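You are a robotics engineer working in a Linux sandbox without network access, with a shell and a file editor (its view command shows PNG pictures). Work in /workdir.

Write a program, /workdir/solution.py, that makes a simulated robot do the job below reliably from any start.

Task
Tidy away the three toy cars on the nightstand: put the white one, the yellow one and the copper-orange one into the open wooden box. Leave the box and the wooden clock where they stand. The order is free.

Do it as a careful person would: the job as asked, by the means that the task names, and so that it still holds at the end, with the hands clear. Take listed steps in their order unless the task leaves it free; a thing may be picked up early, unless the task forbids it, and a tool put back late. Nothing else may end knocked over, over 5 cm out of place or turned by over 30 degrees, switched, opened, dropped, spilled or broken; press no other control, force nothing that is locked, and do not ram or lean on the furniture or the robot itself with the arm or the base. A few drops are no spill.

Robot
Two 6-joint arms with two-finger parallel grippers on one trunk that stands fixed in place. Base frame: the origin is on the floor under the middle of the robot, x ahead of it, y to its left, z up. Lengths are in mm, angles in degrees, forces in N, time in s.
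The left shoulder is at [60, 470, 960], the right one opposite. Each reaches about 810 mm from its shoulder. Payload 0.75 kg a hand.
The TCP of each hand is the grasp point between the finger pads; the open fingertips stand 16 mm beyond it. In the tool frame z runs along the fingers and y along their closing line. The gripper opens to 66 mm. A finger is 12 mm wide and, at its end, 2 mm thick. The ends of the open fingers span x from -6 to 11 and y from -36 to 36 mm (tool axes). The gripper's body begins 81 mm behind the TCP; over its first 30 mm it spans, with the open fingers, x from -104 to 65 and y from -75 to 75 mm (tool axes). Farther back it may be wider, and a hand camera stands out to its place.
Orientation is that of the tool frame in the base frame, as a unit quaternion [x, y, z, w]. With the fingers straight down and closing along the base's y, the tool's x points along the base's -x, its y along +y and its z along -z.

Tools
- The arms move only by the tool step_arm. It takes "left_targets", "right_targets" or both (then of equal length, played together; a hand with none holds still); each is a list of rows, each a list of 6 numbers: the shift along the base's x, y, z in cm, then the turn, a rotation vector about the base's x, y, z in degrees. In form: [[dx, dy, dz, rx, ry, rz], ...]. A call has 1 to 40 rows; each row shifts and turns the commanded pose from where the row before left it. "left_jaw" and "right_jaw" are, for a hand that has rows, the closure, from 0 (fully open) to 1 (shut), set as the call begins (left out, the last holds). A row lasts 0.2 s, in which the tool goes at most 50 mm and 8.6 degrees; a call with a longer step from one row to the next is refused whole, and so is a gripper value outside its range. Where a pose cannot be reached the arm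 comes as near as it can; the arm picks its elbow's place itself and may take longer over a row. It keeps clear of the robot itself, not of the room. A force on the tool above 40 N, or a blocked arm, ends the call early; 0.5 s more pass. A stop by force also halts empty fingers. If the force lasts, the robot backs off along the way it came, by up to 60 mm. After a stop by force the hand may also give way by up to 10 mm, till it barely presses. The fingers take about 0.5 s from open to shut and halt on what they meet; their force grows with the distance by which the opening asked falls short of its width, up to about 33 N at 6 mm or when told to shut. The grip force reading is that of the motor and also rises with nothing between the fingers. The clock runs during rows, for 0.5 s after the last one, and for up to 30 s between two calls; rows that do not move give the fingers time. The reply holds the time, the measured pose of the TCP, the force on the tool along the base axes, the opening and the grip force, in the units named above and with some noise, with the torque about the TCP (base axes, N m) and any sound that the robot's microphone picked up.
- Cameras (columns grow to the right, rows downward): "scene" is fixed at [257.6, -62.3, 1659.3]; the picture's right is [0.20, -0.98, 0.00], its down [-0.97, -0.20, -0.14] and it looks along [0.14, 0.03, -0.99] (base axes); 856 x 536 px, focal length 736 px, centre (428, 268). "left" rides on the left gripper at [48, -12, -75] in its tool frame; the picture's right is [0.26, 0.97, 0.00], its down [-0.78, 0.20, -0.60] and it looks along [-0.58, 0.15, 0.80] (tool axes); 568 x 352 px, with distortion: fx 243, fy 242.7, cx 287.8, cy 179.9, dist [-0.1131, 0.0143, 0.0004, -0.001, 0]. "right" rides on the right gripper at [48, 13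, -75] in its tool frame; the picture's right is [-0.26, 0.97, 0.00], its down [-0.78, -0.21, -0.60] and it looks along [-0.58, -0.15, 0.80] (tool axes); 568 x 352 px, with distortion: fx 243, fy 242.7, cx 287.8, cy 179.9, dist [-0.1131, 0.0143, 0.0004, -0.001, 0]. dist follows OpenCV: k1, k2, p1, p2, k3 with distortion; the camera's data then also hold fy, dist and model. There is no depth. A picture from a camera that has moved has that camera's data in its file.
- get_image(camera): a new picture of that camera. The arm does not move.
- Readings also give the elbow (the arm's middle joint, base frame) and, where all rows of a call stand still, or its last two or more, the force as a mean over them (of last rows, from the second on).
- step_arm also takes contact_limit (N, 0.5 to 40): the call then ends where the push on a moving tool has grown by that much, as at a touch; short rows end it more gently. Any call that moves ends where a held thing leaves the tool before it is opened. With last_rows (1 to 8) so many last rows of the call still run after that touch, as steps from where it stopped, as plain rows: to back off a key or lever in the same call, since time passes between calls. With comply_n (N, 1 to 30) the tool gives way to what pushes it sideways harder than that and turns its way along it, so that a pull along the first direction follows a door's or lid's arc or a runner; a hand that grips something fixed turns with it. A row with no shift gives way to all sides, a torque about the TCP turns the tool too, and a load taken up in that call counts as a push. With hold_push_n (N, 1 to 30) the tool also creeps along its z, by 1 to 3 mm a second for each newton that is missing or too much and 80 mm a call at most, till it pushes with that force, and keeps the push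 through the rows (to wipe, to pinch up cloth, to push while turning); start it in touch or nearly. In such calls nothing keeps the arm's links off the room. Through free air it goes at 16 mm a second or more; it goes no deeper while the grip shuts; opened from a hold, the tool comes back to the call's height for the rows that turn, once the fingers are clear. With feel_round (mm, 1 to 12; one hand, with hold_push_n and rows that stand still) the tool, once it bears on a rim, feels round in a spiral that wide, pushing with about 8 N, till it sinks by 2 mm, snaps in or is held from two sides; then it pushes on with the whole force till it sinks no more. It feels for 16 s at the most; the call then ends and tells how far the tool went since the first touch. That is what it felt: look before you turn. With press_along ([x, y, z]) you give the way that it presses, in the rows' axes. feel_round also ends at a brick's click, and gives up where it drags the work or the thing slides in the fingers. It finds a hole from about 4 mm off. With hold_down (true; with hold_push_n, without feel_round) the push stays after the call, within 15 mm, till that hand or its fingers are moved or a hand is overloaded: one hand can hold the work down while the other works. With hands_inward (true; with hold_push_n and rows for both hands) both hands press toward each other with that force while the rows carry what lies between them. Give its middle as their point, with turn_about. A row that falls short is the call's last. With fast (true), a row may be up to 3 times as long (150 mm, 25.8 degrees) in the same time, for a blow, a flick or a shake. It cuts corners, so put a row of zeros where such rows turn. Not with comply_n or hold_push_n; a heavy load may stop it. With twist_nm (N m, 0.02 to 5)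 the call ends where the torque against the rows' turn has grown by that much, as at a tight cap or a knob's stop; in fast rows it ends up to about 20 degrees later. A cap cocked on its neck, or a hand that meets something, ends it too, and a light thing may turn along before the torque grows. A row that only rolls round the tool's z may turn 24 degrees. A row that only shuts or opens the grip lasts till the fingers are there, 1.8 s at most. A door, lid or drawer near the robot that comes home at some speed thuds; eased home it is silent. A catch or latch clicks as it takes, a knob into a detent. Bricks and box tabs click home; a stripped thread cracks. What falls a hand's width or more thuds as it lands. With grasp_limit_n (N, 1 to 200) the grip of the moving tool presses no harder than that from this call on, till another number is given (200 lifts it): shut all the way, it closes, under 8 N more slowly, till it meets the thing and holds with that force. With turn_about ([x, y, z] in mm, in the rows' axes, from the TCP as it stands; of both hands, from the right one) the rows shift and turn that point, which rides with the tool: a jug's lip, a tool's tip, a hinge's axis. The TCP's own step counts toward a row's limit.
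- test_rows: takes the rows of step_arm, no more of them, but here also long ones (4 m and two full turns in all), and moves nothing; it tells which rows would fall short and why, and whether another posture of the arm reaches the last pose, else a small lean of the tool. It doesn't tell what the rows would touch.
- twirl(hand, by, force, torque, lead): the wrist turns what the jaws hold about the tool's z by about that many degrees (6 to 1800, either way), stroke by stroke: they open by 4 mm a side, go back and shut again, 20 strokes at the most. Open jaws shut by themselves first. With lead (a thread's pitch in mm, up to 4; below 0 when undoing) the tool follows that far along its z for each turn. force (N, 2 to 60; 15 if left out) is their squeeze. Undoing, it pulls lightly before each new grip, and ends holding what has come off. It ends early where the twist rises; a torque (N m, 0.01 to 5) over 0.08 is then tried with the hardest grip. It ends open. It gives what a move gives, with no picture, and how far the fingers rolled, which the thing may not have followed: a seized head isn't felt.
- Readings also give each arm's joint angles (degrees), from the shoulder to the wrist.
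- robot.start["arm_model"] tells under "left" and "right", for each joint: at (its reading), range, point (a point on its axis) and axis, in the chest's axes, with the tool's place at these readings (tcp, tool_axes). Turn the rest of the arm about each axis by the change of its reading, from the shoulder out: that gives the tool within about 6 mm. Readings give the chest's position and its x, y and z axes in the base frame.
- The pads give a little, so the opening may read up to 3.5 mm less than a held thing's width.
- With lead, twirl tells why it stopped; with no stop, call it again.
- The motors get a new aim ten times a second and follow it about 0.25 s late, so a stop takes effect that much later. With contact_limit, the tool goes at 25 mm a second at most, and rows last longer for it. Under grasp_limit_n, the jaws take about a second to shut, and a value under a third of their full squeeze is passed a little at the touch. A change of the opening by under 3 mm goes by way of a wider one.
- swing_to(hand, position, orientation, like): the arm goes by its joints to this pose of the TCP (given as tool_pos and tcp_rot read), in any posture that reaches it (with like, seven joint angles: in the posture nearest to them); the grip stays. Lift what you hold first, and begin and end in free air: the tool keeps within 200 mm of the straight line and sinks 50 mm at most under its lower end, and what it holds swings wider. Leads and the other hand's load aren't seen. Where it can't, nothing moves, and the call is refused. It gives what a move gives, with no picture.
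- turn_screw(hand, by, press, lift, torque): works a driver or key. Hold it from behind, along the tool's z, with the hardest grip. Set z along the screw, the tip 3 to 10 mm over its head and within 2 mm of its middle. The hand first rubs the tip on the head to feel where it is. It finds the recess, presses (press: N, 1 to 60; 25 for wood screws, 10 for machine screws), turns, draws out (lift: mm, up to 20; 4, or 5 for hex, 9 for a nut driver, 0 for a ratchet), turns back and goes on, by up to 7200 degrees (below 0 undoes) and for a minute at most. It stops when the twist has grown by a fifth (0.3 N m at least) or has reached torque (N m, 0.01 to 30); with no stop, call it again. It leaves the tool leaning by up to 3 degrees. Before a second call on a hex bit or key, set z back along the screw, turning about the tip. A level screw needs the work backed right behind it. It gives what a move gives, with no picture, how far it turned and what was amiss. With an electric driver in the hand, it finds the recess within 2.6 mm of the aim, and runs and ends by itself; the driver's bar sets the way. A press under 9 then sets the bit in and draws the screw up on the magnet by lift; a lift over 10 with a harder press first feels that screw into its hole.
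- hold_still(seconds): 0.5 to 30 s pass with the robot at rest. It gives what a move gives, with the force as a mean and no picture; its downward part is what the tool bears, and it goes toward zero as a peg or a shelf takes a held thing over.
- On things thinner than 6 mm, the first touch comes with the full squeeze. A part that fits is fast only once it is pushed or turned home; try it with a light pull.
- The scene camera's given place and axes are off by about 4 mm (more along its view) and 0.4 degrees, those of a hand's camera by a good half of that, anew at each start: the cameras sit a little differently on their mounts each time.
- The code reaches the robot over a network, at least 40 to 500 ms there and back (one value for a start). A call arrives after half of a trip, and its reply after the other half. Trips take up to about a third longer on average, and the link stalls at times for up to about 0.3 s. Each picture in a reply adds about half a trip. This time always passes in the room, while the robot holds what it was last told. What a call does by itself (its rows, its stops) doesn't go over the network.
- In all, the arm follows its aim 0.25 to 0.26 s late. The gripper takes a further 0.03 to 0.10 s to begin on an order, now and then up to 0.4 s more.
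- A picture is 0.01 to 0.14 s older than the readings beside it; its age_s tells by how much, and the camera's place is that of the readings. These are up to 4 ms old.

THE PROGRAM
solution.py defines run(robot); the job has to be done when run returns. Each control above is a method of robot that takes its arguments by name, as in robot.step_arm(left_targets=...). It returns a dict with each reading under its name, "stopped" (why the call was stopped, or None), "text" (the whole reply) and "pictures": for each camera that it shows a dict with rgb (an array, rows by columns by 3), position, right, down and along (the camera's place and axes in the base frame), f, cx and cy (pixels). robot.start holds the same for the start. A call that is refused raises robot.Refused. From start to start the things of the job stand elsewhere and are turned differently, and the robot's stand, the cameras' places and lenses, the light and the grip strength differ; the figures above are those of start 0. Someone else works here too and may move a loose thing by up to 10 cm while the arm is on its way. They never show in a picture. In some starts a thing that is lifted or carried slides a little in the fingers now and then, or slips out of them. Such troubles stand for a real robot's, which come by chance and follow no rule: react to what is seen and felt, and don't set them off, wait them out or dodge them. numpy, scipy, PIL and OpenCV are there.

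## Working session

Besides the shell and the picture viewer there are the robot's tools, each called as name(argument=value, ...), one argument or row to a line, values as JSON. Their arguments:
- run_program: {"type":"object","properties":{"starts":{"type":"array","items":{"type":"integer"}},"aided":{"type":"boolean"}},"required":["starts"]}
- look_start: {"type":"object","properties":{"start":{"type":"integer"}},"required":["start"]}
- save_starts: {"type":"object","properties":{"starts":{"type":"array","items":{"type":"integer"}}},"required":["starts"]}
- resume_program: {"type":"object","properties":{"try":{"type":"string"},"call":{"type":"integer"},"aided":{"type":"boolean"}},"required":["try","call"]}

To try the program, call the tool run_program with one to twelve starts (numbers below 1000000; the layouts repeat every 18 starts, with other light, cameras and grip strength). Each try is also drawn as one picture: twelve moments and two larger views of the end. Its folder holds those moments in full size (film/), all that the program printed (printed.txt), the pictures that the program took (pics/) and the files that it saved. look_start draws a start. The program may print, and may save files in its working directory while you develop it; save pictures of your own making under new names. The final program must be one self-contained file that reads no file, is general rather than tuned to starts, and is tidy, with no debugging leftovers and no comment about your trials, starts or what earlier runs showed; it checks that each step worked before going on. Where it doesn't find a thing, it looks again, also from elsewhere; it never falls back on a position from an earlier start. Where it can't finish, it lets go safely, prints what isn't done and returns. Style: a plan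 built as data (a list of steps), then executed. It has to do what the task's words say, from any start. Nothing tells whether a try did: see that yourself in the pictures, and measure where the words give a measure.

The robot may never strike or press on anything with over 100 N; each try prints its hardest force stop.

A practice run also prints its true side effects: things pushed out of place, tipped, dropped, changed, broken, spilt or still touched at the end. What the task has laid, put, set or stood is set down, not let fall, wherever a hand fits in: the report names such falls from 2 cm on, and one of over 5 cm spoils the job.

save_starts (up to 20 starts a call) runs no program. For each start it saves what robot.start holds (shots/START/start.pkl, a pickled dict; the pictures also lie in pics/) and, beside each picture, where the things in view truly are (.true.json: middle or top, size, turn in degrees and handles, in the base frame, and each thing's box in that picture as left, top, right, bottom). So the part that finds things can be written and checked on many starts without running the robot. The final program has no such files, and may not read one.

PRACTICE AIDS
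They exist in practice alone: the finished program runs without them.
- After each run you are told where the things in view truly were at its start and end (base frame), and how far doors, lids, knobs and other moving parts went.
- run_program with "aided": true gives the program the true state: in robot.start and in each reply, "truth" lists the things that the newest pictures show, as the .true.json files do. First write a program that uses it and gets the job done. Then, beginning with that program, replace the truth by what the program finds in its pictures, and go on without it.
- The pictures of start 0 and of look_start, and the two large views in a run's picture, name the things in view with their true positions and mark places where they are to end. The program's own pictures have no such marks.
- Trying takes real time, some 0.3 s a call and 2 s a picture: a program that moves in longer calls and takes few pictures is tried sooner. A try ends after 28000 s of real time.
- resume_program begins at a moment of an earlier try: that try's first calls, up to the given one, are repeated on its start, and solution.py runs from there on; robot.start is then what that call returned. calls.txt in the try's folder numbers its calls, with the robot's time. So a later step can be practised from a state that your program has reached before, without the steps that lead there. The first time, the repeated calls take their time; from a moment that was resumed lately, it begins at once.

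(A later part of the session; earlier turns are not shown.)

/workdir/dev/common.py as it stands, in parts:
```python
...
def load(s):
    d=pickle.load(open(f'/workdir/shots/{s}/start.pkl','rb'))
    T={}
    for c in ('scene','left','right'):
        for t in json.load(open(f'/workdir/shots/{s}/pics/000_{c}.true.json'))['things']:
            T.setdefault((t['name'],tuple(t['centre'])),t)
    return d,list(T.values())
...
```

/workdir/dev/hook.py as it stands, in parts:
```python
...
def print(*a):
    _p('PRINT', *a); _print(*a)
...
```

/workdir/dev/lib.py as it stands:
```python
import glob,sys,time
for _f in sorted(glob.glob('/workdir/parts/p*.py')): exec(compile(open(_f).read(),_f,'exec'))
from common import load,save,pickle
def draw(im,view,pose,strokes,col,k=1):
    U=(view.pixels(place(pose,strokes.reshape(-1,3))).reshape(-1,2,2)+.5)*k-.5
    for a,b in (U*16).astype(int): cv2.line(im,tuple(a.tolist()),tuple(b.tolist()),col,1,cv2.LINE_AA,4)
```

run_program(
  starts=[243,261,279,249,267,240,241,242],
  aided=true,
)

```text
start 243: the program ran to its end; ended at 577 s after 213 calls; force stops 0; side effects: none; picture: runs/027_start243/film.png
truly, at the start (base frame, mm): toy car middle [254.0, 357.0, 703.0], turned -141.0 degrees; wooden box middle [439.0, 202.0, 724.0], turned 101.0 degrees; toy car middle [412.0, 409.0, 703.0], turned -148.0 degrees; toy car middle [588.0, 70.0, 703.0], turned -152.0 degrees; cage pendant middle [459.0, 276.0, 1248.0], turned -45.0 degrees; front wheel middle [238.0, 344.0, 697.0], turned to 0.0 degrees (shut 0.0, open 360.0); rear wheel middle [270.0, 370.0, 697.0], turned to 0.0 degrees (shut 0.0, open 360.0); front wheel middle [569.0, 60.0, 697.0], turned to 0.0 degrees (shut 0.0, open 360.0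); front wheel middle [394.0, 398.0, 697.0], turned to -0.0 degrees (shut 0.0, open 360.0)
truly, at the end (base frame, mm): toy car middle [403.0, 224.0, 711.0], turned 23.0 degrees; wooden box middle [439.0, 200.0, 724.0], turned 101.0 degrees; toy car middle [422.0, 176.0, 711.0], turned -168.0 degrees; toy car middle [493.0, 231.0, 711.0], turned -149.0 degrees; cage pendant middle [459.0, 276.0, 1248.0], turned -45.0 degrees; star cushion middle [527.0, -683.0, 755.0]; front wheel middle [422.0, 232.0, 705.0], turned to 28.3 degrees (shut 0.0, open 360.0); rear wheel middle [383.0, 216.0, 705.0], turned to -22.1 degrees (shut 0.0, open 360.0)
truly, parts that move: front wheel turns from 0 (shut) to 360 (open) degrees: 0 at the start, 0 to 0 on the way, 0 at the end; rear wheel turns from 0 (shut) to 360 (open) degrees: 0 at the start, -22.1 to 0 on the way, -22.1 at the end; front wheel turns from 0 (shut) to 360 (open) degrees: 0 at the start, 0 to 0 on the way, 0 at the end; front wheel turns from 0 (shut) to 360 (open) degrees: -0 at the start, -0 to -0 on the way, -0 at the end; rear wheel turns from 0 (shut) to 360 (open) degrees: 0 at the start, 0 to 0.2 on the way, 0.2 at the end; rear wheel turns from 0 (shut) to 360 (open) degrees: -0 at the start, -0 to -0 on the way, -0 at the end; top nightstand drawer slides from 0 (shut) to 250 (open) mm: -0 at the start, -0 to -0 on the way, -0 at the end; middle nightstand drawer slides from 0 (shut) to 250 (open) mm: 0 at the start, 0 to 0 on the way, 0 at the end
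Trouble: the copper car is not where it should be
All three cars are in the box.

start 261: the program ran to its end; ended at 529 s after 224 calls; force stops 0; side effects: none; picture: runs/027_start261/film.png
truly, at the start (base frame, mm): toy car middle [254.0, 357.0, 703.0], turned -141.0 degrees; wooden box middle [439.0, 202.0, 724.0], turned 101.0 degrees; toy car middle [412.0, 409.0, 703.0], turned -148.0 degrees; toy car middle [588.0, 70.0, 703.0], turned -152.0 degrees; cage pendant middle [459.0, 276.0, 1248.0], turned -45.0 degrees; front wheel middle [394.0, 398.0, 697.0], turned to -0.0 degrees (shut 0.0, open 360.0); rear wheel middle [429.0, 420.0, 697.0], turned to -0.0 degrees (shut 0.0, open 360.0); rear wheel middle [270.0, 370.0, 697.0], turned to 0.0 degrees (shut 0.0, open 360.0); front wheel middle [238.0, 344.0, 697.0], turned to 0.0 degrees (shut 0.0, open 360.0); front wheel middle [569.0, 60.0, 697.0], turned to 0.0 degrees (shut 0.0, open 360.0); rear wheel middle [606.0, 80.0, 697.0], turned to 0.0 degrees (shut 0.0, open 360.0)
truly, at the end (base frame, mm): toy car middle [377.0, 216.0, 711.0], turned 25.0 degrees; wooden box middle [439.0, 201.0, 724.0], turned 101.0 degrees; toy car middle [406.0, 172.0, 711.0], turned -175.0 degrees; toy car middle [471.0, 233.0, 711.0], turned -130.0 degrees; cage pendant middle [459.0, 276.0, 1248.0], turned -45.0 degrees; star cushion middle [527.0, -683.0, 755.0]; front wheel middle [396.0, 225.0, 705.0], turned to 87.2 degrees (shut 0.0, open 360.0); rear wheel middle [358.0, 207.0, 705.0], turned to -79.7 degrees (shut 0.0, open 360.0)
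truly, parts that move: front wheel turns from 0 (shut) to 360 (open) degrees: -0 at the start, -0 to -0 on the way, -0 at the end; rear wheel turns from 0 (shut) to 360 (open) degrees: -0 at the start, -0 to -0 on the way, -0 at the end; rear wheel turns from 0 (shut) to 360 (open) degrees: 0 at the start, 0 to 0 on the way, 0 at the end; front wheel turns from 0 (shut) to 360 (open) degrees: 0 at the start, 0 to 0 on the way, 0 at the end; front wheel turns from 0 (shut) to 360 (open) degrees: 0 at the start, 0 to 0 on the way, 0 at the end; rear wheel turns from 0 (shut) to 360 (open) degrees: 0 at the start, 0 to 0 on the way, 0 at the end; top nightstand drawer slides from 0 (shut) to 250 (open) mm: -0 at the start, -0 to -0 on the way, -0 at the end; middle nightstand drawer slides from 0 (shut) to 250 (open) mm: 0 at the start, 0 to 0 on the way, 0 at the end
Trouble: the white car slipped out of the fingers
All three cars are in the box.

start 279: the program ran to its end; ended at 628 s after 240 calls; force stops 0; side effects: none; picture: runs/027_start279/film.png
truly, at the start (base frame, mm): toy car middle [254.0, 357.0, 703.0], turned -141.0 degrees; wooden box middle [439.0, 202.0, 724.0], turned 101.0 degrees; toy car middle [411.0, 409.0, 703.0], turned -148.0 degrees; toy car middle [588.0, 70.0, 703.0], turned -152.0 degrees; cage pendant middle [459.0, 276.0, 1248.0], turned -45.0 degrees; front wheel middle [394.0, 398.0, 697.0], turned to -0.0 degrees (shut 0.0, open 360.0); rear wheel middle [429.0, 420.0, 697.0], turned to -0.0 degrees (shut 0.0, open 360.0); rear wheel middle [270.0, 370.0, 697.0], turned to 0.0 degrees (shut 0.0, open 360.0); front wheel middle [569.0, 60.0, 697.0], turned to 0.0 degrees (shut 0.0, open 360.0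); front wheel middle [237.0, 344.0, 697.0], turned to 0.0 degrees (shut 0.0, open 360.0); rear wheel middle [606.0, 80.0, 697.0], turned to 0.0 degrees (shut 0.0, open 360.0)
truly, at the end (base frame, mm): toy car middle [397.0, 218.0, 711.0], turned 24.0 degrees; wooden box middle [440.0, 200.0, 724.0], turned 101.0 degrees; toy car middle [406.0, 169.0, 711.0], turned -172.0 degrees; toy car middle [480.0, 225.0, 711.0], turned -145.0 degrees; cage pendant middle [459.0, 276.0, 1248.0], turned -45.0 degrees; star cushion middle [527.0, -683.0, 755.0]; front wheel middle [416.0, 226.0, 705.0], turned to 27.2 degrees (shut 0.0, open 360.0)
truly, parts that move: front wheel turns from 0 (shut) to 360 (open) degrees: -0 at the start, -0 to -0 on the way, -0 at the end; rear wheel turns from 0 (shut) to 360 (open) degrees: -0 at the start, -0 to -0 on the way, -0 at the end; rear wheel turns from 0 (shut) to 360 (open) degrees: 0 at the start, 0 to 0 on the way, -0 at the end; front wheel turns from 0 (shut) to 360 (open) degrees: 0 at the start, 0 to 0 on the way, 0 at the end; front wheel turns from 0 (shut) to 360 (open) degrees: 0 at the start, 0 to 0 on the way, 0 at the end; rear wheel turns from 0 (shut) to 360 (open) degrees: 0 at the start, 0 to 0 on the way, 0 at the end; top nightstand drawer slides from 0 (shut) to 250 (open) mm: -0 at the start, -0 to -0 on the way, -0 at the end; middle nightstand drawer slides from 0 (shut) to 250 (open) mm: 0 at the start, 0 to 0 on the way, 0 at the end
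All three cars are in the box.

start 249: the program ran to its end; ended at 647 s after 207 calls; force stops 1, the hardest at 40 N; side effects: none; picture: runs/027_start249/film.png
truly, at the start (base frame, mm): toy car middle [378.0, 67.0, 703.0], turned 30.0 degrees; wooden box middle [425.0, -86.0, 724.0], turned 112.0 degrees; toy car middle [541.0, 58.0, 703.0], turned -8.0 degrees; toy car middle [522.0, -266.0, 703.0], turned -172.0 degrees; cage pendant middle [470.0, -128.0, 1248.0], turned -85.0 degrees; rear wheel middle [360.0, 56.0, 697.0], turned to 0.0 degrees (shut 0.0, open 360.0); front wheel middle [396.0, 78.0, 697.0], turned to 0.0 degrees (shut 0.0, open 360.0); rear wheel middle [520.0, 61.0, 697.0], turned to -0.0 degrees (shut 0.0, open 360.0)
truly, at the end (base frame, mm): toy car middle [348.0, -102.0, 711.0], turned 112.0 degrees; wooden box middle [396.0, -69.0, 724.0], turned 112.0 degrees; toy car middle [455.0, -63.0, 711.0], turned -93.0 degrees; toy car middle [402.0, -69.0, 711.0], turned 120.0 degrees; wooden clock middle [616.0, -312.0, 791.0], turned -90.0 degrees; rear wheel middle [356.0, -122.0, 705.0], turned to 5.2 degrees (shut 0.0, open 360.0); cage pendant middle [470.0, -130.0, 1248.0], turned -87.0 degrees; front wheel middle [341.0, -83.0, 705.0], turned to 49.7 degrees (shut 0.0, open 360.0); rear wheel middle [412.0, -87.0, 705.0], turned to -8.4 degrees (shut 0.0, open 360.0)
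truly, parts that move: rear wheel turns from 0 (shut) to 360 (open) degrees: 0 at the start, 0 to 0 on the way, 0 at the end; front wheel turns from 0 (shut) to 360 (open) degrees: 0 at the start, 0 to 49.7 on the way, 49.7 at the end; rear wheel turns from 0 (shut) to 360 (open) degrees: -0 at the start, -0 to -0 on the way, -0 at the end; front wheel turns from 0 (shut) to 360 (open) degrees: 0 at the start, 0 to 0 on the way, 0 at the end; front wheel turns from 0 (shut) to 360 (open) degrees: -0 at the start, -0 to -0 on the way, -0 at the end; rear wheel turns from 0 (shut) to 360 (open) degrees: 0 at the start, 0 to 0 on the way, 0 at the end; front wheel turns from 0 (shut) to 360 (open) degrees: 0 at the start, 0 to 0 on the way, 0 at the end; top nightstand drawer slides from 0 (shut) to 250 (open) mm: -0 at the start, -0 to -0 on the way, -0 at the end
Trouble: the right arm was stopped: stopped in row 4 (right hand): the force on the tool passed its limit at 40 N (the readings are from after the stop); the commanded pose is now the measured one
All three cars are in the box.

start 267: the program ran to its end; ended at 396 s after 161 calls; force stops 0; side effects: none; picture: runs/027_start267/film.png
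truly, at the start (base frame, mm): toy car middle [378.0, 67.0, 703.0], turned 30.0 degrees; wooden box middle [425.0, -86.0, 724.0], turned 112.0 degrees; toy car middle [541.0, 58.0, 703.0], turned -8.0 degrees; toy car middle [522.0, -266.0, 703.0], turned -172.0 degrees; wooden clock middle [616.0, -312.0, 791.0], turned -90.0 degrees; front wheel middle [501.0, -269.0, 697.0], turned to 0.0 degrees (shut 0.0, open 360.0); rear wheel middle [543.0, -263.0, 697.0], turned to 0.0 degrees (shut 0.0, open 360.0); rear wheel middle [360.0, 56.0, 697.0], turned to 0.0 degrees (shut 0.0, open 360.0); front wheel middle [396.0, 78.0, 697.0], turned to 0.0 degrees (shut 0.0, open 360.0); cage pendant middle [470.0, -130.0, 1248.0], turned -90.0 degrees; rear wheel middle [520.0, 61.0, 697.0], turned to -0.0 degrees (shut 0.0, open 360.0); front wheel middle [562.0, 55.0, 697.0], turned to -0.0 degrees (shut 0.0, open 360.0)
truly, at the end (base frame, mm): toy car middle [423.0, -93.0, 711.0], turned -70.0 degrees; wooden box middle [425.0, -86.0, 724.0], turned 112.0 degrees; toy car middle [482.0, -66.0, 711.0], turned -75.0 degrees; toy car middle [380.0, -115.0, 711.0], turned 113.0 degrees; wooden clock middle [616.0, -312.0, 791.0], turned -90.0 degrees
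truly, parts that move: front wheel turns from 0 (shut) to 360 (open) degrees: 0 at the start, 0 to 0 on the way, 0 at the end; rear wheel turns from 0 (shut) to 360 (open) degrees: 0 at the start, 0 to 0 on the way, 0 at the end; rear wheel turns from 0 (shut) to 360 (open) degrees: 0 at the start, 0 to 0 on the way, 0 at the end; front wheel turns from 0 (shut) to 360 (open) degrees: 0 at the start, 0 to 0 on the way, 0 at the end; rear wheel turns from 0 (shut) to 360 (open) degrees: -0 at the start, -0 to -0 on the way, -0 at the end; front wheel turns from 0 (shut) to 360 (open) degrees: -0 at the start, -0 to -0 on the way, -0 at the end; top nightstand drawer slides from 0 (shut) to 250 (open) mm: -0 at the start, -0 to -0 on the way, -0 at the end; middle nightstand drawer slides from 0 (shut) to 250 (open) mm: 0 at the start, 0 to 0 on the way, 0 at the end
All three cars are in the box.

start 240: the program ran to its end; ended at 974 s after 354 calls; force stops 0; side effects: none; picture: runs/027_start240/film.png
truly, at the start (base frame, mm): toy car middle [393.0, 9.0, 703.0], turned 48.0 degrees; wooden box middle [418.0, -136.0, 724.0], turned 104.0 degrees; toy car middle [516.0, 77.0, 703.0], turned -18.0 degrees; toy car middle [574.0, -287.0, 703.0], turned 99.0 degrees; cage pendant middle [520.0, -130.0, 1248.0], turned -90.0 degrees; rear wheel middle [379.0, -7.0, 697.0], turned to 0.0 degrees (shut 0.0, open 360.0); front wheel middle [407.0, 25.0, 697.0], turned to 0.0 degrees (shut 0.0, open 360.0); front wheel middle [571.0, -266.0, 697.0], turned to 0.0 degrees (shut 0.0, open 360.0); rear wheel middle [577.0, -308.0, 697.0], turned to 0.0 degrees (shut 0.0, open 360.0); rear wheel middle [496.0, 83.0, 697.0], turned to -0.0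 degrees (shut 0.0, open 360.0); wooden clock middle [666.0, -312.0, 791.0], turned -90.0 degrees; front wheel middle [536.0, 71.0, 697.0], turned to -0.0 degrees (shut 0.0, open 360.0)
truly, at the end (base frame, mm): toy car middle [486.0, -129.0, 711.0], turned -65.0 degrees; wooden box middle [421.0, -144.0, 724.0], turned 101.0 degrees; toy car middle [359.0, -148.0, 711.0], turned 143.0 degrees; toy car middle [423.0, -135.0, 711.0], turned -88.0 degrees; rear wheel middle [375.0, -161.0, 705.0], turned to 812.4 degrees (shut 0.0, open 360.0)
truly, parts that move: rear wheel turns from 0 (shut) to 360 (open) degrees: 0 at the start, 0 to 0 on the way, 0 at the end; front wheel turns from 0 (shut) to 360 (open) degrees: 0 at the start, 0 to 0 on the way, 0 at the end; front wheel turns from 0 (shut) to 360 (open) degrees: 0 at the start, 0 to 0 on the way, 0 at the end; rear wheel turns from 0 (shut) to 360 (open) degrees: 0 at the start, 0 to 0 on the way, 0 at the end; rear wheel turns from 0 (shut) to 360 (open) degrees: -0 at the start, -0 to -0 on the way, -0 at the end; front wheel turns from 0 (shut) to 360 (open) degrees: -0 at the start, -0 to -0 on the way, -0 at the end; front wheel turns from 0 (shut) to 360 (open) degrees: 0 at the start, 0 to 1136.5 on the way, 1136.5 at the end; rear wheel turns from 0 (shut) to 360 (open) degrees: 0 at the start, -23.5 to 812.4 on the way, 812.4 at the end
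Trouble: the copper car is not where it should be
Trouble: the copper car slipped out of the fingers
Trouble: the yellow car slipped out of the fingers
Trouble: the yellow car slipped out of the fingers
All three cars are in the box.

start 241: the program ran to its end; ended at 764 s after 253 calls; force stops 0; side effects: none; picture: runs/027_start241/film.png
truly, at the start (base frame, mm): toy car middle [354.0, -84.0, 703.0], turned 108.0 degrees; wooden box middle [514.0, -128.0, 724.0], turned -16.0 degrees; toy car middle [518.0, 57.0, 703.0], turned -61.0 degrees; toy car middle [521.0, -307.0, 703.0], turned -161.0 degrees; cage pendant middle [470.0, -130.0, 1248.0], turned -90.0 degrees; front wheel middle [347.0, -64.0, 697.0], turned to 0.0 degrees (shut 0.0, open 360.0); rear wheel middle [508.0, 75.0, 697.0], turned to -0.0 degrees (shut 0.0, open 360.0); rear wheel middle [361.0, -104.0, 697.0], turned to 0.0 degrees (shut 0.0, open 360.0); front wheel middle [528.0, 39.0, 697.0], turned to -0.0 degrees (shut 0.0, open 360.0)
truly, at the end (base frame, mm): toy car middle [481.0, -165.0, 711.0], turned -91.0 degrees; wooden box middle [515.0, -128.0, 724.0], turned -15.0 degrees; toy car middle [502.0, -78.0, 711.0], turned -88.0 degrees; toy car middle [523.0, -154.0, 711.0], turned -98.0 degrees; wooden clock middle [616.0, -340.0, 791.0], turned -90.0 degrees; front wheel middle [481.0, -186.0, 705.0], turned to -422.7 degrees (shut 0.0, open 360.0); cage pendant middle [470.0, -130.0, 1248.0], turned -90.0 degrees; front wheel middle [521.0, -175.0, 705.0], turned to 14.1 degrees (shut 0.0, open 360.0); rear wheel middle [481.0, -144.0, 705.0], turned to -550.1 degrees (shut 0.0, open 360.0)
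truly, parts that move: front wheel turns from 0 (shut) to 360 (open) degrees: 0 at the start, 0 to 0 on the way, 0 at the end; rear wheel turns from 0 (shut) to 360 (open) degrees: -0 at the start, -0 to -0 on the way, -0 at the end; rear wheel turns from 0 (shut) to 360 (open) degrees: 0 at the start, 0 to 0 on the way, 0 at the end; front wheel turns from 0 (shut) to 360 (open) degrees: -0 at the start, -0 to -0 on the way, -0 at the end; rear wheel turns from 0 (shut) to 360 (open) degrees: -0 at the start, -550.1 to -0 on the way, -550.1 at the end; front wheel turns from 0 (shut) to 360 (open) degrees: 0 at the start, 0 to 0 on the way, 0 at the end; rear wheel turns from 0 (shut) to 360 (open) degrees: 0 at the start, 0 to 0 on the way, 0 at the end; front wheel turns from 0 (shut) to 360 (open) degrees: 0 at the start, 0 to 0 on the way, 0 at the end
Trouble: the white car is not where it should be
Trouble: the white car slipped out of the fingers
All three cars are in the box.

start 242: the program ran to its end; ended at 674 s after 244 calls; force stops 0; side effects: none; picture: runs/027_start242/film.png
truly, at the start (base frame, mm): toy car middle [319.0, 64.0, 703.0], turned 165.0 degrees; wooden box middle [432.0, -162.0, 724.0], turned 116.0 degrees; toy car middle [561.0, 46.0, 703.0], turned -166.0 degrees; toy car middle [478.0, -415.0, 703.0], turned -37.0 degrees; wooden clock middle [616.0, -323.0, 791.0], turned -90.0 degrees; rear wheel middle [339.0, 58.0, 697.0], turned to 0.0 degrees (shut 0.0, open 360.0); front wheel middle [299.0, 70.0, 697.0], turned to 0.0 degrees (shut 0.0, open 360.0); rear wheel middle [461.0, -402.0, 697.0], turned to 0.0 degrees (shut 0.0, open 360.0); front wheel middle [495.0, -428.0, 697.0], turned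 to 0.0 degrees (shut 0.0, open 360.0); cage pendant middle [470.0, -130.0, 1248.0], turned -90.0 degrees; front wheel middle [541.0, 41.0, 697.0], turned to -0.0 degrees (shut 0.0, open 360.0); rear wheel middle [581.0, 51.0, 697.0], turned to -0.0 degrees (shut 0.0, open 360.0)
truly, at the end (base frame, mm): toy car middle [424.0, -150.0, 711.0], turned 114.0 degrees; wooden box middle [432.0, -162.0, 724.0], turned 116.0 degrees; toy car middle [484.0, -142.0, 711.0], turned -164.0 degrees; toy car middle [382.0, -189.0, 711.0], turned -58.0 degrees; front wheel middle [393.0, -206.0, 705.0], turned to -893.1 degrees (shut 0.0, open 360.0); wooden clock middle [616.0, -323.0, 791.0], turned -90.0 degrees; rear wheel middle [371.0, -171.0, 705.0], turned to -925.7 degrees (shut 0.0, open 360.0); rear wheel middle [433.0, -169.0, 705.0], turned to -36.6 degrees (shut 0.0, open 360.0); front wheel middle [416.0, -130.0, 705.0], turned to 72.7 degrees (shut 0.0, open 360.0); front wheel middle [464.0, -147.0, 705.0], turned to 23.7 degrees (shut 0.0, open 360.0)
truly, parts that move: rear wheel turns from 0 (shut) to 360 (open) degrees: 0 at the start, 0 to 0 on the way, 0 at the end; front wheel turns from 0 (shut) to 360 (open) degrees: 0 at the start, 0 to 0 on the way, 0 at the end; rear wheel turns from 0 (shut) to 360 (open) degrees: 0 at the start, 0 to 0 on the way, 0 at the end; front wheel turns from 0 (shut) to 360 (open) degrees: 0 at the start, 0 to 0 on the way, 0 at the end; front wheel turns from 0 (shut) to 360 (open) degrees: -0 at the start, -0 to -0 on the way, -0 at the end; rear wheel turns from 0 (shut) to 360 (open) degrees: -0 at the start, -0 to -0 on the way, -0 at the end; top nightstand drawer slides from 0 (shut) to 250 (open) mm: -0 at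 the start, -0 to -0 on the way, -0 at the end; front wheel turns from 0 (shut) to 360 (open) degrees: -778.8 at the start, -778.8 to -778.8 on the way, -778.8 at the end
Trouble: the yellow car is not where it should be
All three cars are in the box.
```

```bash
cd /workdir/dev && cat tr.sh; ./tr.sh 027_start249 230 | head -120
```

```text
#!/bin/bash
grep -v "   off\|   gap\|\] [a-z_]*$\| clock \| route . ok.*peak 0\.[0-2]\|cal drift" /workdir/runs/$1/trace.txt | sed 's/ *[0-9]*r\]/]/' | cut -c1-${2:-150}
[  1    0s]  room (477,-128,0|1) err(7,-0|86) stand (470,-176,691|0) 0.26
[  3   10s]  route r ok x0.01 L3 B999 K239 C999 o113 J-8 peak 514.81 to [ 281. -390. 1027.]
[  7   19s]  room (476,-131,0|18) err(6,-1|-75) stand (471,-176,691|0) 0.34
[  8   19s]  box (433,-84,691|112) err(8,2|-0) 0.36
[  8   19s]  cars r0 w (386,70,701|30) err(8,3|0) 0.71; y (529,-264,701|-174) err(7,2|-2) 0.38; c (550,62,701|-9) err(9,4|-1) 0.42;
[  8   19s]  cars r180 y (527,-264,701|-171) err(5,2|1) 0.40; c (548,61,701|172) err(7,3|0) 0.42;
[  8   19s]  cars r90 y (530,-259,701|113) err(8,7|-75) 0.28; c (579,55,701|84) err(38,-3|-88) 0.26;
[  8   19s]  cars r270 y (527,-259,701|-59) err(5,7|-67) 0.31; c (522,61,701|-123) err(-19,3|65) 0.20;
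[  8   19s]  cars r120 y (528,-261,701|116) err(6,5|-72) 0.39; c (549,59,701|173) err(8,1|1) 0.26;
[  8   19s]  cars r240 y (521,-258,701|122) err(-1,8|-66) 0.35; c (550,62,701|169) err(9,4|-3) 0.25;
[ 14   54s]  cars r0 y (530,-263,701|-176) err(8,3|-4) 0.75; c (579,-54,701|65) err(38,-112|73) 0.32;
[ 14   54s]  cars r180 c (585,-35,701|-104) err(44,-93|84) 0.30;
[ 14   54s]  cars r90 c (305,50,701|-177) err(-73,-17|-27) 0.31;
[ 14   54s]  cars r270 c (277,-41,701|29) err(-101,-108|-1) 0.29;
[ 14   54s]  cars r120 c (581,-57,701|-112) err(40,-115|76) 0.39;
[ 14   54s]  cars r240 c (580,-57,701|68) err(39,-115|76) 0.32;
[ 21   87s]  cars r0 c (281,-40,701|-138) err(-97,-107|12) 0.31;
[ 21   87s]  cars r180 c (289,-50,701|-147) err(-89,-117|3) 0.28;
[ 21   87s]  cars r90 c (286,-48,701|-151) err(-92,-115|-1) 0.32;
[ 21   87s]  cars r270 c (286,-48,701|30) err(-92,-115|-0) 0.29;
[ 21   87s]  cars r120 c (284,-46,701|-137) err(-94,-113|13) 0.31;
[ 21   87s]  cars r240 c (286,-51,701|-144) err(-92,-118|6) 0.29;
[ 26  114s]  cars r0 c (540,53,701|-7) err(-1,-5|1) 0.74;
[ 28  121s] MOVE white right cost 0.40 skew 0 roll 0 tilt -25->-29 grip (383,68,708|30) rest (430,-100,709|110) BOX
[ 35  151s]  cars r0 w (375,66,701|27) err(-3,-1|-3) 0.68;
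[ 35  151s]  cars r180 w (376,65,701|-153) err(-2,-2|-3) 0.59;
[ 35  151s]  cars r90 w (375,74,701|-161) err(-3,7|-11) 0.31;
[ 35  151s]  cars r270 w (346,53,701|115) err(-32,-14|85) 0.33;
[ 35  151s]  cars r120 w (376,69,701|-156) err(-2,2|-6) 0.38;
[ 35  151s]  cars r240 w (397,77,701|18) err(19,10|-12) 0.43;
[ 35  151s]  sighted (385,69,704|28) err(7,2|-2) in tool [-14.4  -1.   63.8]
[ 37  161s] STOPPED stopped in row 4 (right hand): the force on the tool passed its limit at 40 N (the readings are from after the stop); the commanded pose is now the measured one
[ 38  163s] PRINT Trouble: the right arm was stopped: stopped in row 4 (right hand): the force on the tool passed its limit at 40 N (the readings are from after the stop); the commanded pose is now the measured one
[ 44  179s]  box (404,-66,691|112) err(8,3|-0) 0.38
[ 44  179s]  cars r0 w (386,70,701|30) err(8,3|0) 0.71; y (529,-265,701|-172) err(7,1|0) 0.38; c (549,62,701|-9) err(8,4|-1) 0.43;
[ 44  179s]  cars r180 y (526,-264,701|-172) err(4,2|0) 0.40; c (548,61,701|172) err(7,3|0) 0.42;
[ 44  179s]  cars r90 y (530,-260,701|113) err(8,6|-75) 0.29; c (526,62,701|73) err(-15,4|81) 0.24;
[ 44  179s]  cars r270 y (528,-259,701|-59) err(6,7|-67) 0.31; c (522,61,701|-122) err(-19,3|66) 0.20;
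[ 44  179s]  cars r120 y (529,-264,701|1) err(7,2|-7) 0.40; c (549,59,701|173) err(8,1|1) 0.26;
[ 44  179s]  cars r240 y (527,-265,701|-179) err(5,1|-7) 0.39; c (550,63,701|169) err(9,5|-3) 0.25;
[ 48  204s]  cars r0 y (525,-263,701|-175) err(3,3|-3) 0.79; c (597,-284,701|-97) err(75,-18|75) 0.37;
[ 48  204s]  cars r180 c (594,-286,701|-102) err(72,-20|70) 0.40;
[ 48  204s]  cars r90 c (589,-339,701|89) err(67,-73|81) 0.41;
[ 48  204s]  cars r270 c (592,-286,701|-96) err(70,-20|76) 0.45;
[ 48  204s]  cars r120 c (594,-284,701|84) err(72,-18|76) 0.58;
[ 48  204s]  cars r240 c (592,-318,701|-94) err(70,-52|78) 0.49;
[ 50  223s] MOVE white left cost 0.28 skew 5 roll 0 tilt -20->-22 grip (388,71,708|-145) rest (359,-87,709|107) BOX
[ 54  243s]  cars r0 w (381,67,701|32) err(3,0|2) 0.74;
[ 54  243s]  sighted (385,70,700|32) err(7,3|2) in tool [ 3.  -1.9 71.2]
[ 56  247s]  cars r0 w (386,70,701|31) err(8,3|1) 0.72;
[ 56  247s]  sighted (386,70,701|31) err(8,3|1) in tool [ 0.3  2.3 31.3]
[ 56  247s] grip gripz 708.3 restz 717.8 tilt -20->-22 cost 0.21
[ 66  258s]    touch True z 708.7 4.3/6 4.2/6 2.6/8 2.3/11 0.0/13 0.1/-4 -0.8/-6
[ 67  260s]    shut 0.0 -> 26.7 [0.5 0.3 0.2]
[ 71  270s]   load 0.83 moved [ 0.8 -0.4 -2.6] yaw -0 pitch 8 err(12,3|1)
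[ 71  270s]  sighted box {'loose': True} (408,-64,690|113) err(12,5|1) rim 0.26 n 100 moved [ 4.  2. -1.] tilt [-0.6  0.6]
[ 71  270s]  sighted box {'loose': False} (404,-66,691|112) err(8,3|-0) rim 0.26 n 97 moved [-0.  1.  0.] tilt [0. 0.]
[ 72  278s] set_down gripz 708.3 restz 716.6 tilt -20->-20 cost 0.32
[ 86  293s]    touch True z 735.6 1.4/4 0.4/5 1.1/-6 1.1/-9 -0.2/-6 -0.2/-7 -0.5/-6 -0.4/-9 -0.4/-9 -0.4/-10 -0.6/-10 -2.8/-10
[ 90  298s]  cars r0 w (356,-100,709|111) err(8,2|-1) 0.85;
[ 90  298s]  sighted (357,-100,709|112) err(9,2|-0) in tool [-19.7  -4.7  89.9]
[ 90  298s]   PLACED wanted [-8. 57.] error [-4.7 -0.3] yaw 9
[ 94  309s]  box (404,-66,691|111) err(8,3|-1) 0.36
[ 94  309s]  cars r0 w (356,-101,709|111) err(8,1|-1) 0.71; y (528,-266,701|-173) err(6,0|-1) 0.39; c (550,62,701|-8) err(9,4|-0) 0.42;
[ 94  309s]  cars r180 y (527,-264,701|-171) err(5,2|1) 0.41; c (548,60,701|172) err(7,2|-0) 0.42;
[ 94  309s]  cars r90 y (529,-259,701|112) err(7,7|-76) 0.29; c (525,62,701|71) err(-16,4|79) 0.22;
[ 94  309s]  cars r270 y (527,-259,701|-59) err(5,7|-67) 0.31; c (522,61,701|-123) err(-19,3|65) 0.20;
[ 94  309s]  cars r120 y (528,-264,701|-0) err(6,2|-8) 0.40; c (549,59,701|173) err(8,1|1) 0.25;
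[ 94  309s]  cars r240 y (527,-265,701|-179) err(5,1|-7) 0.39; c (550,63,701|169) err(9,5|-3) 0.24;
[ 98  334s]  cars r0 y (525,-267,701|-176) err(3,-1|-4) 0.79; c (596,-290,701|-97) err(74,-24|75) 0.38;
[ 98  334s]  cars r180 c (593,-291,701|-102) err(71,-25|70) 0.40;
[ 98  334s]  cars r90 c (588,-344,701|88) err(66,-78|80) 0.47;
[ 98  334s]  cars r270 c (592,-292,701|-95) err(70,-26|77) 0.47;
[ 98  334s]  cars r120 c (591,-320,701|86) err(69,-54|78) 0.54;
[ 98  334s]  cars r240 c (592,-321,701|-94) err(70,-55|78) 0.49;
[100  354s] MOVE yellow right cost 0.28 skew 0 roll 0 tilt -20->-21 grip (523,-267,708|4) rest (405,-72,709|115) BOX
[104  372s]  cars r0 y (530,-265,701|-175) err(8,1|-3) 0.88;
[104  372s]  sighted (530,-265,700|-175) err(8,1|-3) in tool [ 3.4 -2.2 69. ]
[106  377s]  cars r0 y (530,-265,701|-175) err(8,1|-3) 0.89;
[106  377s]  sighted (530,-265,702|-175) err(8,1|-3) in tool [ 1.6 -1.4 29.9]
[106  377s] grip gripz 709.1 restz 718.3 tilt -20->-21 cost 0.24
[115  387s]    touch True z 706.8 3.6/7 1.2/8 3.3/8 4.1/9 1.9/11 0.1/16 -0.8/-3
[116  389s]    shut 0.0 -> 26.4 [0.2 0.3 0.4]
[120  399s]   load 0.68 moved [2.5 2.1 2.2] yaw -2 pitch 3 err(7,2|-6)
[120  399s]  sighted box {'loose': True} (400,-64,687|109) err(4,5|-3) rim 0.27 n 76 moved [-5.  2. -4.] tilt [ 1.1 -1. ]
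[120  399s]  sighted box {'loose': False} (404,-65,691|111) err(8,4|-1) rim 0.26 n 76 moved [-1.  1.  0.] tilt [0. 0.]
[120  399s]  cars r0 w (353,-98,709|110) err(5,4|-2) 0.81;
[121  408s] set_down gripz 709.1 restz 718.2 tilt -20->-21 cost 0.22
[127  417s]    touch True z 727.6 1.7/5 0.7/6 -0.2/-2 -0.5/-3
[135  437s]  box (404,-66,691|111) err(8,3|-1) 0.35
[135  437s]  cars r0 w (357,-101,709|112) err(9,1|-0) 0.71; y (413,-67,709|121) err(11,2|1) 0.43; c (549,62,701|-8) err(8,4|-0) 0.42;
[135  437s]  cars r180 y (411,-65,709|-58) err(9,4|2) 0.47; c (548,61,701|172) err(7,3|0) 0.42;
[135  437s]  cars r90 y (412,-72,709|24) err(10,-3|84) 0.24; c (525,62,701|71) err(-16,4|79) 0.22;
[135  437s]  cars r270 y (412,-71,709|-155) err(10,-2|85) 0.24; c (522,61,701|-123) err(-19,3|65) 0.20;
[135  437s]  cars r120 y (410,-65,709|120) err(8,4|-0) 0.33; c (549,59,701|173) err(8,1|1) 0.26;
[135  437s]  cars r240 y (413,-77,709|117) err(11,-8|-3) 0.30; c (550,63,701|169) err(9,5|-3) 0.24;
[142  472s]  cars r0 y (414,-65,709|119) err(12,4|-1) 0.83; c (358,-98,709|110) err(10,4|-2) 0.00;
[142  472s]  cars r180 c (288,5,701|-0) err(-60,107|68) 0.24;
[142  472s]  cars r90 c (598,-295,701|91) err(196,-226|-29) 0.08;
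[142  472s]  cars r270 c (599,-291,701|-92) err(197,-222|-32) 0.00;
[142  472s]  cars r120 c (605,-286,701|83) err(203,-217|-37) 0.12;
[142  472s]  cars r240 c (604,-274,701|-93) err(202,-205|-33) 0.22;
[148  500s]  cars r0 c (567,47,701|84) err(26,-11|-88) 0.30;
[148  500s]  cars r180 c (558,-52,701|54) err(17,-110|62) 0.29;
[148  500s]  cars r90 c (561,55,701|178) err(20,-3|6) 0.30;
[148  500s]  cars r270 c (562,-59,701|52) err(21,-117|60) 0.26;
[148  500s]  cars r120 c (510,-94,701|-159) err(108,-25|81) 0.40;
[148  500s]  cars r240 c (548,-66,701|47) err(7,-124|55) 0.29;
[156  536s]  cars r0 c (550,63,701|-9) err(9,5|-1) 0.82;
[158  544s] MOVE copper left cost 0.52 skew 5 roll 5 tilt -20->-22 grip (547,64,710|-2) rest (460,-48,709|106) BOX
[162  558s]  cars r0 c (550,64,701|-9) err(9,6|-1) 0.82;
[162  558s]  sighted (550,64,702|-8) err(9,6|-0) in tool [-2.9 -0.2 68.4]
[164  562s]  cars r0 c (550,65,701|-8) err(9,7|-0) 0.82;
[164  562s]  sighted (550,64,700|-8) err(9,6|0) in tool [-1.8 -0.4 35.1]
[164  562s] grip gripz 708.9 restz 719.0 tilt -20->-22 cost 0.29
[178  577s]    touch True z 710.1 3.7/7 3.6/9 4.2/8 0.4/9 0.0/12 0.0/-5 -0.1/-6 0.1/-4 -0.3/-7 -0.1/-10 0.0/-7 -0.4/-8
[179  578s]    shut 0.0 -> 27.2 [-0.3  0.3  0.6]
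[186  597s]   load 0.62 moved [-1.   0.6 -2.2] yaw -1 pitch 1 err(9,6|0)
[186  597s]  sighted box {'loose': True} (405,-67,690|111) err(9,2|-1) rim 0.23 n 149 moved [ 0. -0. -1.] tilt [0.7 1.2]
[186  597s]  sighted box {'loose': False} (404,-66,691|112) err(8,3|-0) rim 0.24 n 148 moved [0. 0. 0.] tilt [0. 0.]
```

```bash
cd /workdir/dev && cat hook.py
```

```text
# ======== DEV ONLY ========
import pickle as _pk, time as _tm, traceback as _tb
cv2.setNumThreads(1)
_LOG = []; _OUT = []; _T0 = _tm.time(); _STATE = {'n': 0, 't': 0, 'truth': None}
def _p(*a):
    _OUT.append(f"[{_STATE['n']:3d} {_STATE['t']:4.0f}s {_tm.time()-_T0:4.0f}r] " + ' '.join(str(x) for x in a))
def _f(P):
    return 'None' if P is None else f"({P[0,3]:.0f},{P[1,3]:.0f},{P[2,3]:.0f}|{yaw_of(P):.0f})"
def _true(P, key):
    T = [t for t in (_STATE['truth'] or []) if key in t['name']]
    if T and P is not None: return min(T, key=lambda t: np.hypot(*(P[:2, 3] - t['centre'][:2])))
def _err(P, key):
    t = _true(P, key)
    return '' if not t else f"err({P[0,3]-t['centre'][0]:.0f},{P[1,3]-t['centre'][1]:.0f}|{wrap(yaw_of(P)-t['yaw']-90*(key=='clock'),180):.0f})"
class _Robot:
    def __init__(s, r):
        s.r = r; s.start = r.start; s.Refused = r.Refused
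        if len(r.start.get('pictures', {})) < 3 or 'arm_model' not in r.start:
            old = _pk.load(open('/workdir/runs/017_start82/log.pkl', 'rb'))[0][2]
            s.start = dict(r.hold_still(seconds=0.5), arm_model=r.start.get('arm_model', old['arm_model']))
            s.start['pictures'] = {c: r.get_image(camera=c)['pictures'][c] for c in ('left', 'right', 'scene')}
        _LOG.append(('start', {}, s.start)); _STATE['truth'] = r.start.get('truth')
    def __getattr__(s, name):
        def call(**kw):
            rep = getattr(s.r, name)(**kw); _STATE['n'] += 1; _STATE['t'] = rep.get('t', _STATE['t'])
            if name == 'get_image': _STATE['truth'] = rep.get('truth')
            job = _STATE.get('job')
            extra = dict(step=_STATE.get('step'))
            if name == 'get_image' and job is not None:
                extra.update(world=None if job.world is None else _pk.loads(_pk.dumps(vars(job.world))), drift=job.hands['left'].arm.drift,
                             hands={n: dict(tool=h.tool, gap=h.gap, car=h.car, load=h.load, joints=h.joints, offsets=h.offsets) for n, h in job.hands.items()})
            _LOG.append((name, dict(kw, **extra), rep))
            if rep.get('stopped'): _p('STOPPED', rep['stopped'])
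            if 'sound' in rep.get('text', '').lower(): _p('SOUND', [l for l in rep['text'].split('\n') if 'sound' in l.lower()])
            return rep
        return call
def _wrap(owner, name, after):
    g = globals(); fn = g[name] if owner is None else getattr(owner, name)
    def w(*a, **k):
        t = _tm.time(); r = fn(*a, **k); after(r, a, k, _tm.time() - t); return r
    w.__name__ = name
    if owner is None: g[name] = w
    else: setattr(owner, name, w)
def _clr(sp, q, gap, load=None):
    m, r = sp.arm.balls(q, gap)
    if load is not None: m = np.concatenate([m, place(sp.arm.tool(q) @ load, CAR_BALLS[:, :3])], -2); r = np.r_[r, [14] * 4]
    D = [(f(local(P, m)) - r).min() for P, f, _ in sp.obstacles]
    if sp.world.box is None: D.insert(1, 999)
    return f"L{D[0]:.0f} B{D[1]:.0f} K{D[3]:.0f} C{min(D[6:-7]+[999]):.0f} o{min([D[2]]+D[4:6]+D[-7:]):.0f} J{joint_room(q).min():.0f}"
_wrap(None, 'find_room', lambda r, a, k, t: _p(f' room {_f(r[0].lamp)} {_err(r[0].lamp,"pend")} stand {_f(r[0].stand)} {r[1]:.2f}'))
_wrap(None, 'find_box', lambda r, a, k, t: _p(f' box {_f(r[0])} {_err(r[0],"box")} {r[1]:.2f}'))
_wrap(None, 'find_clock', lambda r, a, k, t: _p(f' clock {_f(r[0])} {_err(r[0],"clock")} {r[1]:.2f}'))
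_wrap(None, 'find_cars', lambda r, a, k, t: _p(f' cars r{a[5]}', *[f'{n[0]} {_f(c)} {_err(c,"toy")} {s:.2f};' for n, (c, s) in r.items()]))
_wrap(Job, 'sight', lambda r, a, k, t: _p(f' sighted {_f(r)} {_err(r,"toy")} in tool', local(a[1].tool, r[:3, 3]).round(1)))
_wrap(None, 'settle_box', lambda r, a, k, t: _p(f' sighted box {k} {_f(r)} {_err(r,"box")} rim {rim_score(a[0], r):.2f} n {len(shown_strokes(a[0], r, BOX_STROKES))} moved', (r - a[1])[:3, 3].round(), 'tilt', np.degrees(r[:2, 2]).round(1)))
_wrap(None, 'reconcile', lambda r, a, k, t: _p('  cal drift', list(a[0])[0].arm.drift[:2].round(), *[h.offsets.round(1) for h in a[0]], 'rms', np.round([np.sqrt((s.misses() ** 2).mean()) for s in a[1]], 1)[-8:]))
_sc = settle_car
def settle_car(view, world, name, pose, roll, spread, blurs, ground=1.0):
    r = _sc(view, world, name, pose, roll, spread, blurs, ground)
    if len(spread) == 4 and ground == FAINT_GROUND: _p(f'  FAINT {r[1]:.2f}')
    if len(spread) == 5:
        d = inverse(pose) @ r[0]; _p(f'  load {r[1]:.2f} moved', d[:3, 3].round(1), f'yaw {yaw_of(d):.0f} pitch {np.degrees(np.arcsin(-d[2,0])):.0f}', _err(r[0], 'toy'))
    return r
_wrap(Space, 'route', lambda r, a, k, t: _p(f' route {a[0].arm.name[0]} {"ok" if r[1] <= RISKY_ROUTE else "BAD"} x{r[1]:.2f} {_clr(a[0], r[0], *a[3:5])} peak {a[0].risk(r[0], *a[3:]).max():.2f} to {a[0].arm.tool(r[0][-1])[:3,3].round()}'))
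_wrap(Hand, 'follow', lambda r, a, k, t: _p('   off', (a[0].tool - a[0].arm.tool(a[1][-1]))[:3, 3].round(1), (a[0].joints - a[1][-1]).round(1), 'gap', a[0].gap))
def _touch(r, a, k, t):
    n = a[0].name; z = []
    for name, kw, rep in _LOG[::-1]:
        if name != 'step_arm' or len(kw[n + '_targets']) != 1: break
        z.append((-rep[n + '_tool_pos'][2], rep[n + '_force'][2]))
    z = np.array(z[::-1]); _p('   touch', r, f'z {a[0].tool[2, 3]:.1f}', ' '.join(f'{d:.1f}/{f:.0f}' for d, f in zip(np.diff(z[:, 0]), z[1:, 1])))
_wrap(Hand, 'touch', _touch)
_wrap(Hand, 'set_gap', lambda r, a, k, t: _p('   gap' if a[1] else '   shut', a[1], '->', a[0].gap, '' if a[1] else np.subtract(_LOG[-1][2][a[0].name + '_tool_pos'], _LOG[-2][2][a[0].name + '_tool_pos']).round(1)))
_wrap(None, 'choose_move', lambda r, a, k, t: _p('MOVE', r and f'{r.car} {r.hand} cost {r.cost:.2f} skew {wrap(np.degrees(np.arctan2(r.grip[1,1],r.grip[0,1]))-90-yaw_of(a[0].world.cars[r.car]),180):.0f} roll {np.degrees(np.arcsin(r.grip[2,1])):.0f} tilt {r.tilt:.0f}->{r.rest.tilts:.0f} grip {_f(r.grip)} rest {_f(r.rest.spots)} {"BOX" if a[0].world.in_box(r.rest.spots[:3,3]) else f"TOW {r.hold.gap}/{r.hold.overhang}" if r.hold is not FIRM else "relay"}'))
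def _placed(r, a, k, t):
    job, hand, move = a; c = _true(job.world.cars[move.car], 'toy'); b = _true(job.world.box, 'box')
    if c and b and move.car in job.done:
        B = standing(*b['centre'], b['yaw']); B = B @ turn(2, 180 * (B[:3, 0] @ job.world.box[:3, 0] < 0)); want = local(job.world.box, move.rest.spots[:3, 3])[:2]
        _p('  PLACED wanted', want.round(), 'error', (local(B, np.array(c['centre']))[:2] - want).round(1), 'yaw', round(wrap(c['yaw'] - yaw_of(move.rest.spots), 180)))
_wrap(Job, 'confirm', _placed)
_execute = execute
def execute(job, plan):
    _STATE['job'] = job
    def steps():
        for action, *arguments in plan:
            _STATE['step'] = action.__name__
            _p(action.__name__, *[f'gripz {x.grip[2,3]:.1f} restz {x.rest.tools[2,3]:.1f} tilt {x.tilt:.0f}->{x.rest.tilts:.0f} cost {x.rest.costs:.2f}' for x in arguments if isinstance(x, Move) and action.__name__ in ('grip', 'set_down')])
            yield action, *arguments
    return _execute(job, steps())
_print = print
def print(*a):
    _p('PRINT', *a); _print(*a)
_run = run
def run(robot):
    np.set_printoptions(suppress=True, linewidth=200)
    try:
        _run(_Robot(robot))
    except Exception:
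        _p(_tb.format_exc()); _print(_tb.format_exc()[-1500:])
    finally:
        _p('end'); open('trace.txt', 'w').write('\n'.join(_OUT) + '\n'); _pk.dump(_LOG, open('log.pkl', 'wb'))
```

```bash
cd /workdir/dev && sed -n '/MOVE white right/,/\[ 44 /p' ../runs/027_start249/trace.txt | grep -v "cars r" | cut -c1-220; python - <<'E'
import pickle,numpy as np
L=pickle.load(open('/workdir/runs/027_start249/log.pkl','rb'))
for i,(n,k,r) in enumerate(L[:46]):
    T=r.get('truth') or []
    b=[(t['name'],t['centre'],t['yaw']) for t in T if 'box' in t['name'] or 'pend' in t['name']]
    print(i,n,k.get('step'),k.get('camera',''),r['t'],r['right_tool_pos'],r['right_force'],r.get('right_joint angles'),b if n=='get_image' else '')
E
```

```text
[ 28  121s  285r] MOVE white right cost 0.40 skew 0 roll 0 tilt -25->-29 grip (383,68,708|30) rest (430,-100,709|110) BOX
[ 28  121s  285r] reach
[ 29  134s  293r]    gap 50.0 -> 49.9 
[ 29  134s  297r]  route r ok x0.00 L83 B33 K153 C37 o38 J16 peak 0.01 to [361.  55. 762.]
[ 34  151s  313r]    off [1.9 2.8 4.4] [-0.  -0.4  0.1 -0.5 -0.8  0.2] gap 49.9
[ 34  151s  313r] choose_grip
[ 35  151s  327r]   cal drift [6. 3.] [ 0. -0. -0. -0. -0.  0.] [-0.1  0.  -0.  -0.9 -0.5 -0.7] rms [0.5]
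[ 35  151s  327r]  sighted (385,69,704|28) err(7,2|-2) in tool [-14.4  -1.   63.8]
[ 35  151s  327r] close_in
[ 35  151s  329r]  route r ok x0.00 L81 B38 K313 C11 o43 J11 peak 0.04 to [374.  63. 733.]
[ 36  160s  337r]    off [ 0.6 11.  20.2] [ 0.5 -1.6 -0.3 -0.7 -0.5 -1.2] gap 49.5
[ 37  161s  339r] STOPPED stopped in row 4 (right hand): the force on the tool passed its limit at 40 N (the readings are from after the stop); the commanded pose is now the measured one
[ 38  163s  341r] PRINT Trouble: the right arm was stopped: stopped in row 4 (right hand): the force on the tool passed its limit at 40 N (the readings are from after the stop); the commanded pose is now the measured one
[ 38  163s  341r] draw_back
[ 38  163s  341r] draw_back
[ 39  164s  342r]    gap 50.1 -> 50.1 
[ 39  164s  343r]  route r ok x0.00 L82 B30 K314 C6 o34 J9 peak 0.20 to [363.  58. 767.]
[ 40  167s  345r]    off [0.5 5.5 9.7] [ 0.1 -0.7 -0.5  0.3 -0.1 -0.6] gap 50.1
[ 40  167s  345r] park
[ 40  167s  345r] park
[ 40  167s  347r]  route r ok x0.00 L79 B33 K155 C46 o35 J18 peak 0.01 to [ 307. -424.  964.]
[ 43  179s  359r]    off [ 0.5 -0.5  0.1] [ 0.3  0.2 -0.2 -0.5  0.2  0.6] gap 50.1
[ 43  179s  359r] look
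[ 44  179s  363r]  box (404,-66,691|112) err(8,3|-0) 0.38
0 start None  0.0 [246.1, -152.8, 1154.2] [-0.8, 0.0, 0.8] [59.6, 5.4, 0.0, 65.0, 0.1, 110.2, 59.4] Traceback (most recent call last):
  File "<stdin>", line 6, in <module>
KeyError: 't'
```

```bash
cd /workdir/dev && cat pics.py; ls ../runs/027_start249/ ../runs/027_start249/film
```

```text
# pics.py RUN [indices]: sheet of the pictures taken
from lib import *
def runlog(r):
    r,_,s=str(r).partition(':')
    return pickle.load(open(glob.glob(f'/workdir/runs/{int(r):03d}_start{s or "*"}/log.pkl')[0],'rb'))
if __name__=='__main__':
    log=runlog(sys.argv[1]); want=[int(a) for a in sys.argv[2:]]; ims=[]; last=None
    for i,(n,kw,r) in enumerate(log):
        if n!='get_image': continue
        K=[(t['centre'][:2],t['yaw']) for t in r.get('truth',[]) if 'clock' in t['name']]
        if not want:
            print(i,kw['camera'],kw.get('step'),K if K!=last else '',end='; '); last=K or last
        if i in want:
            im=r['pictures'][kw['camera']]['rgb']
            if kw['camera']=='scene':
                v=View(r['pictures']['scene']); u=v.pixels(kw['world']['stand'][:3,3]).astype(int); x=int(np.clip(u[0]-284,0,856-568)); y=int(np.clip(u[1]-176,0,536-352)); im=im[y:y+352,x:x+568]
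            im=im.copy(); cv2.putText(im,f"{i} {kw['camera']} {kw.get('step')}",(5,15),0,.5,(0,255,0)); ims.append(im)
    if ims:
        while len(ims)%3: ims.append(ims[0]*0)
        save('z.png',np.vstack([np.hstack(ims[i:i+3]) for i in range(0,len(ims),3)]))
../runs/027_start249/:
calls.txt
film
film.png
log.pkl
pics
printed.txt
solution.py
trace.txt

../runs/027_start249/film:
00_0s.png
01_19s.png
02_49s.png
03_85s.png
04_134s.png
05_172s.png
06_237s.png
07_296s.png
08_372s.png
09_463s.png
10_573s.png
11_647s.png
```

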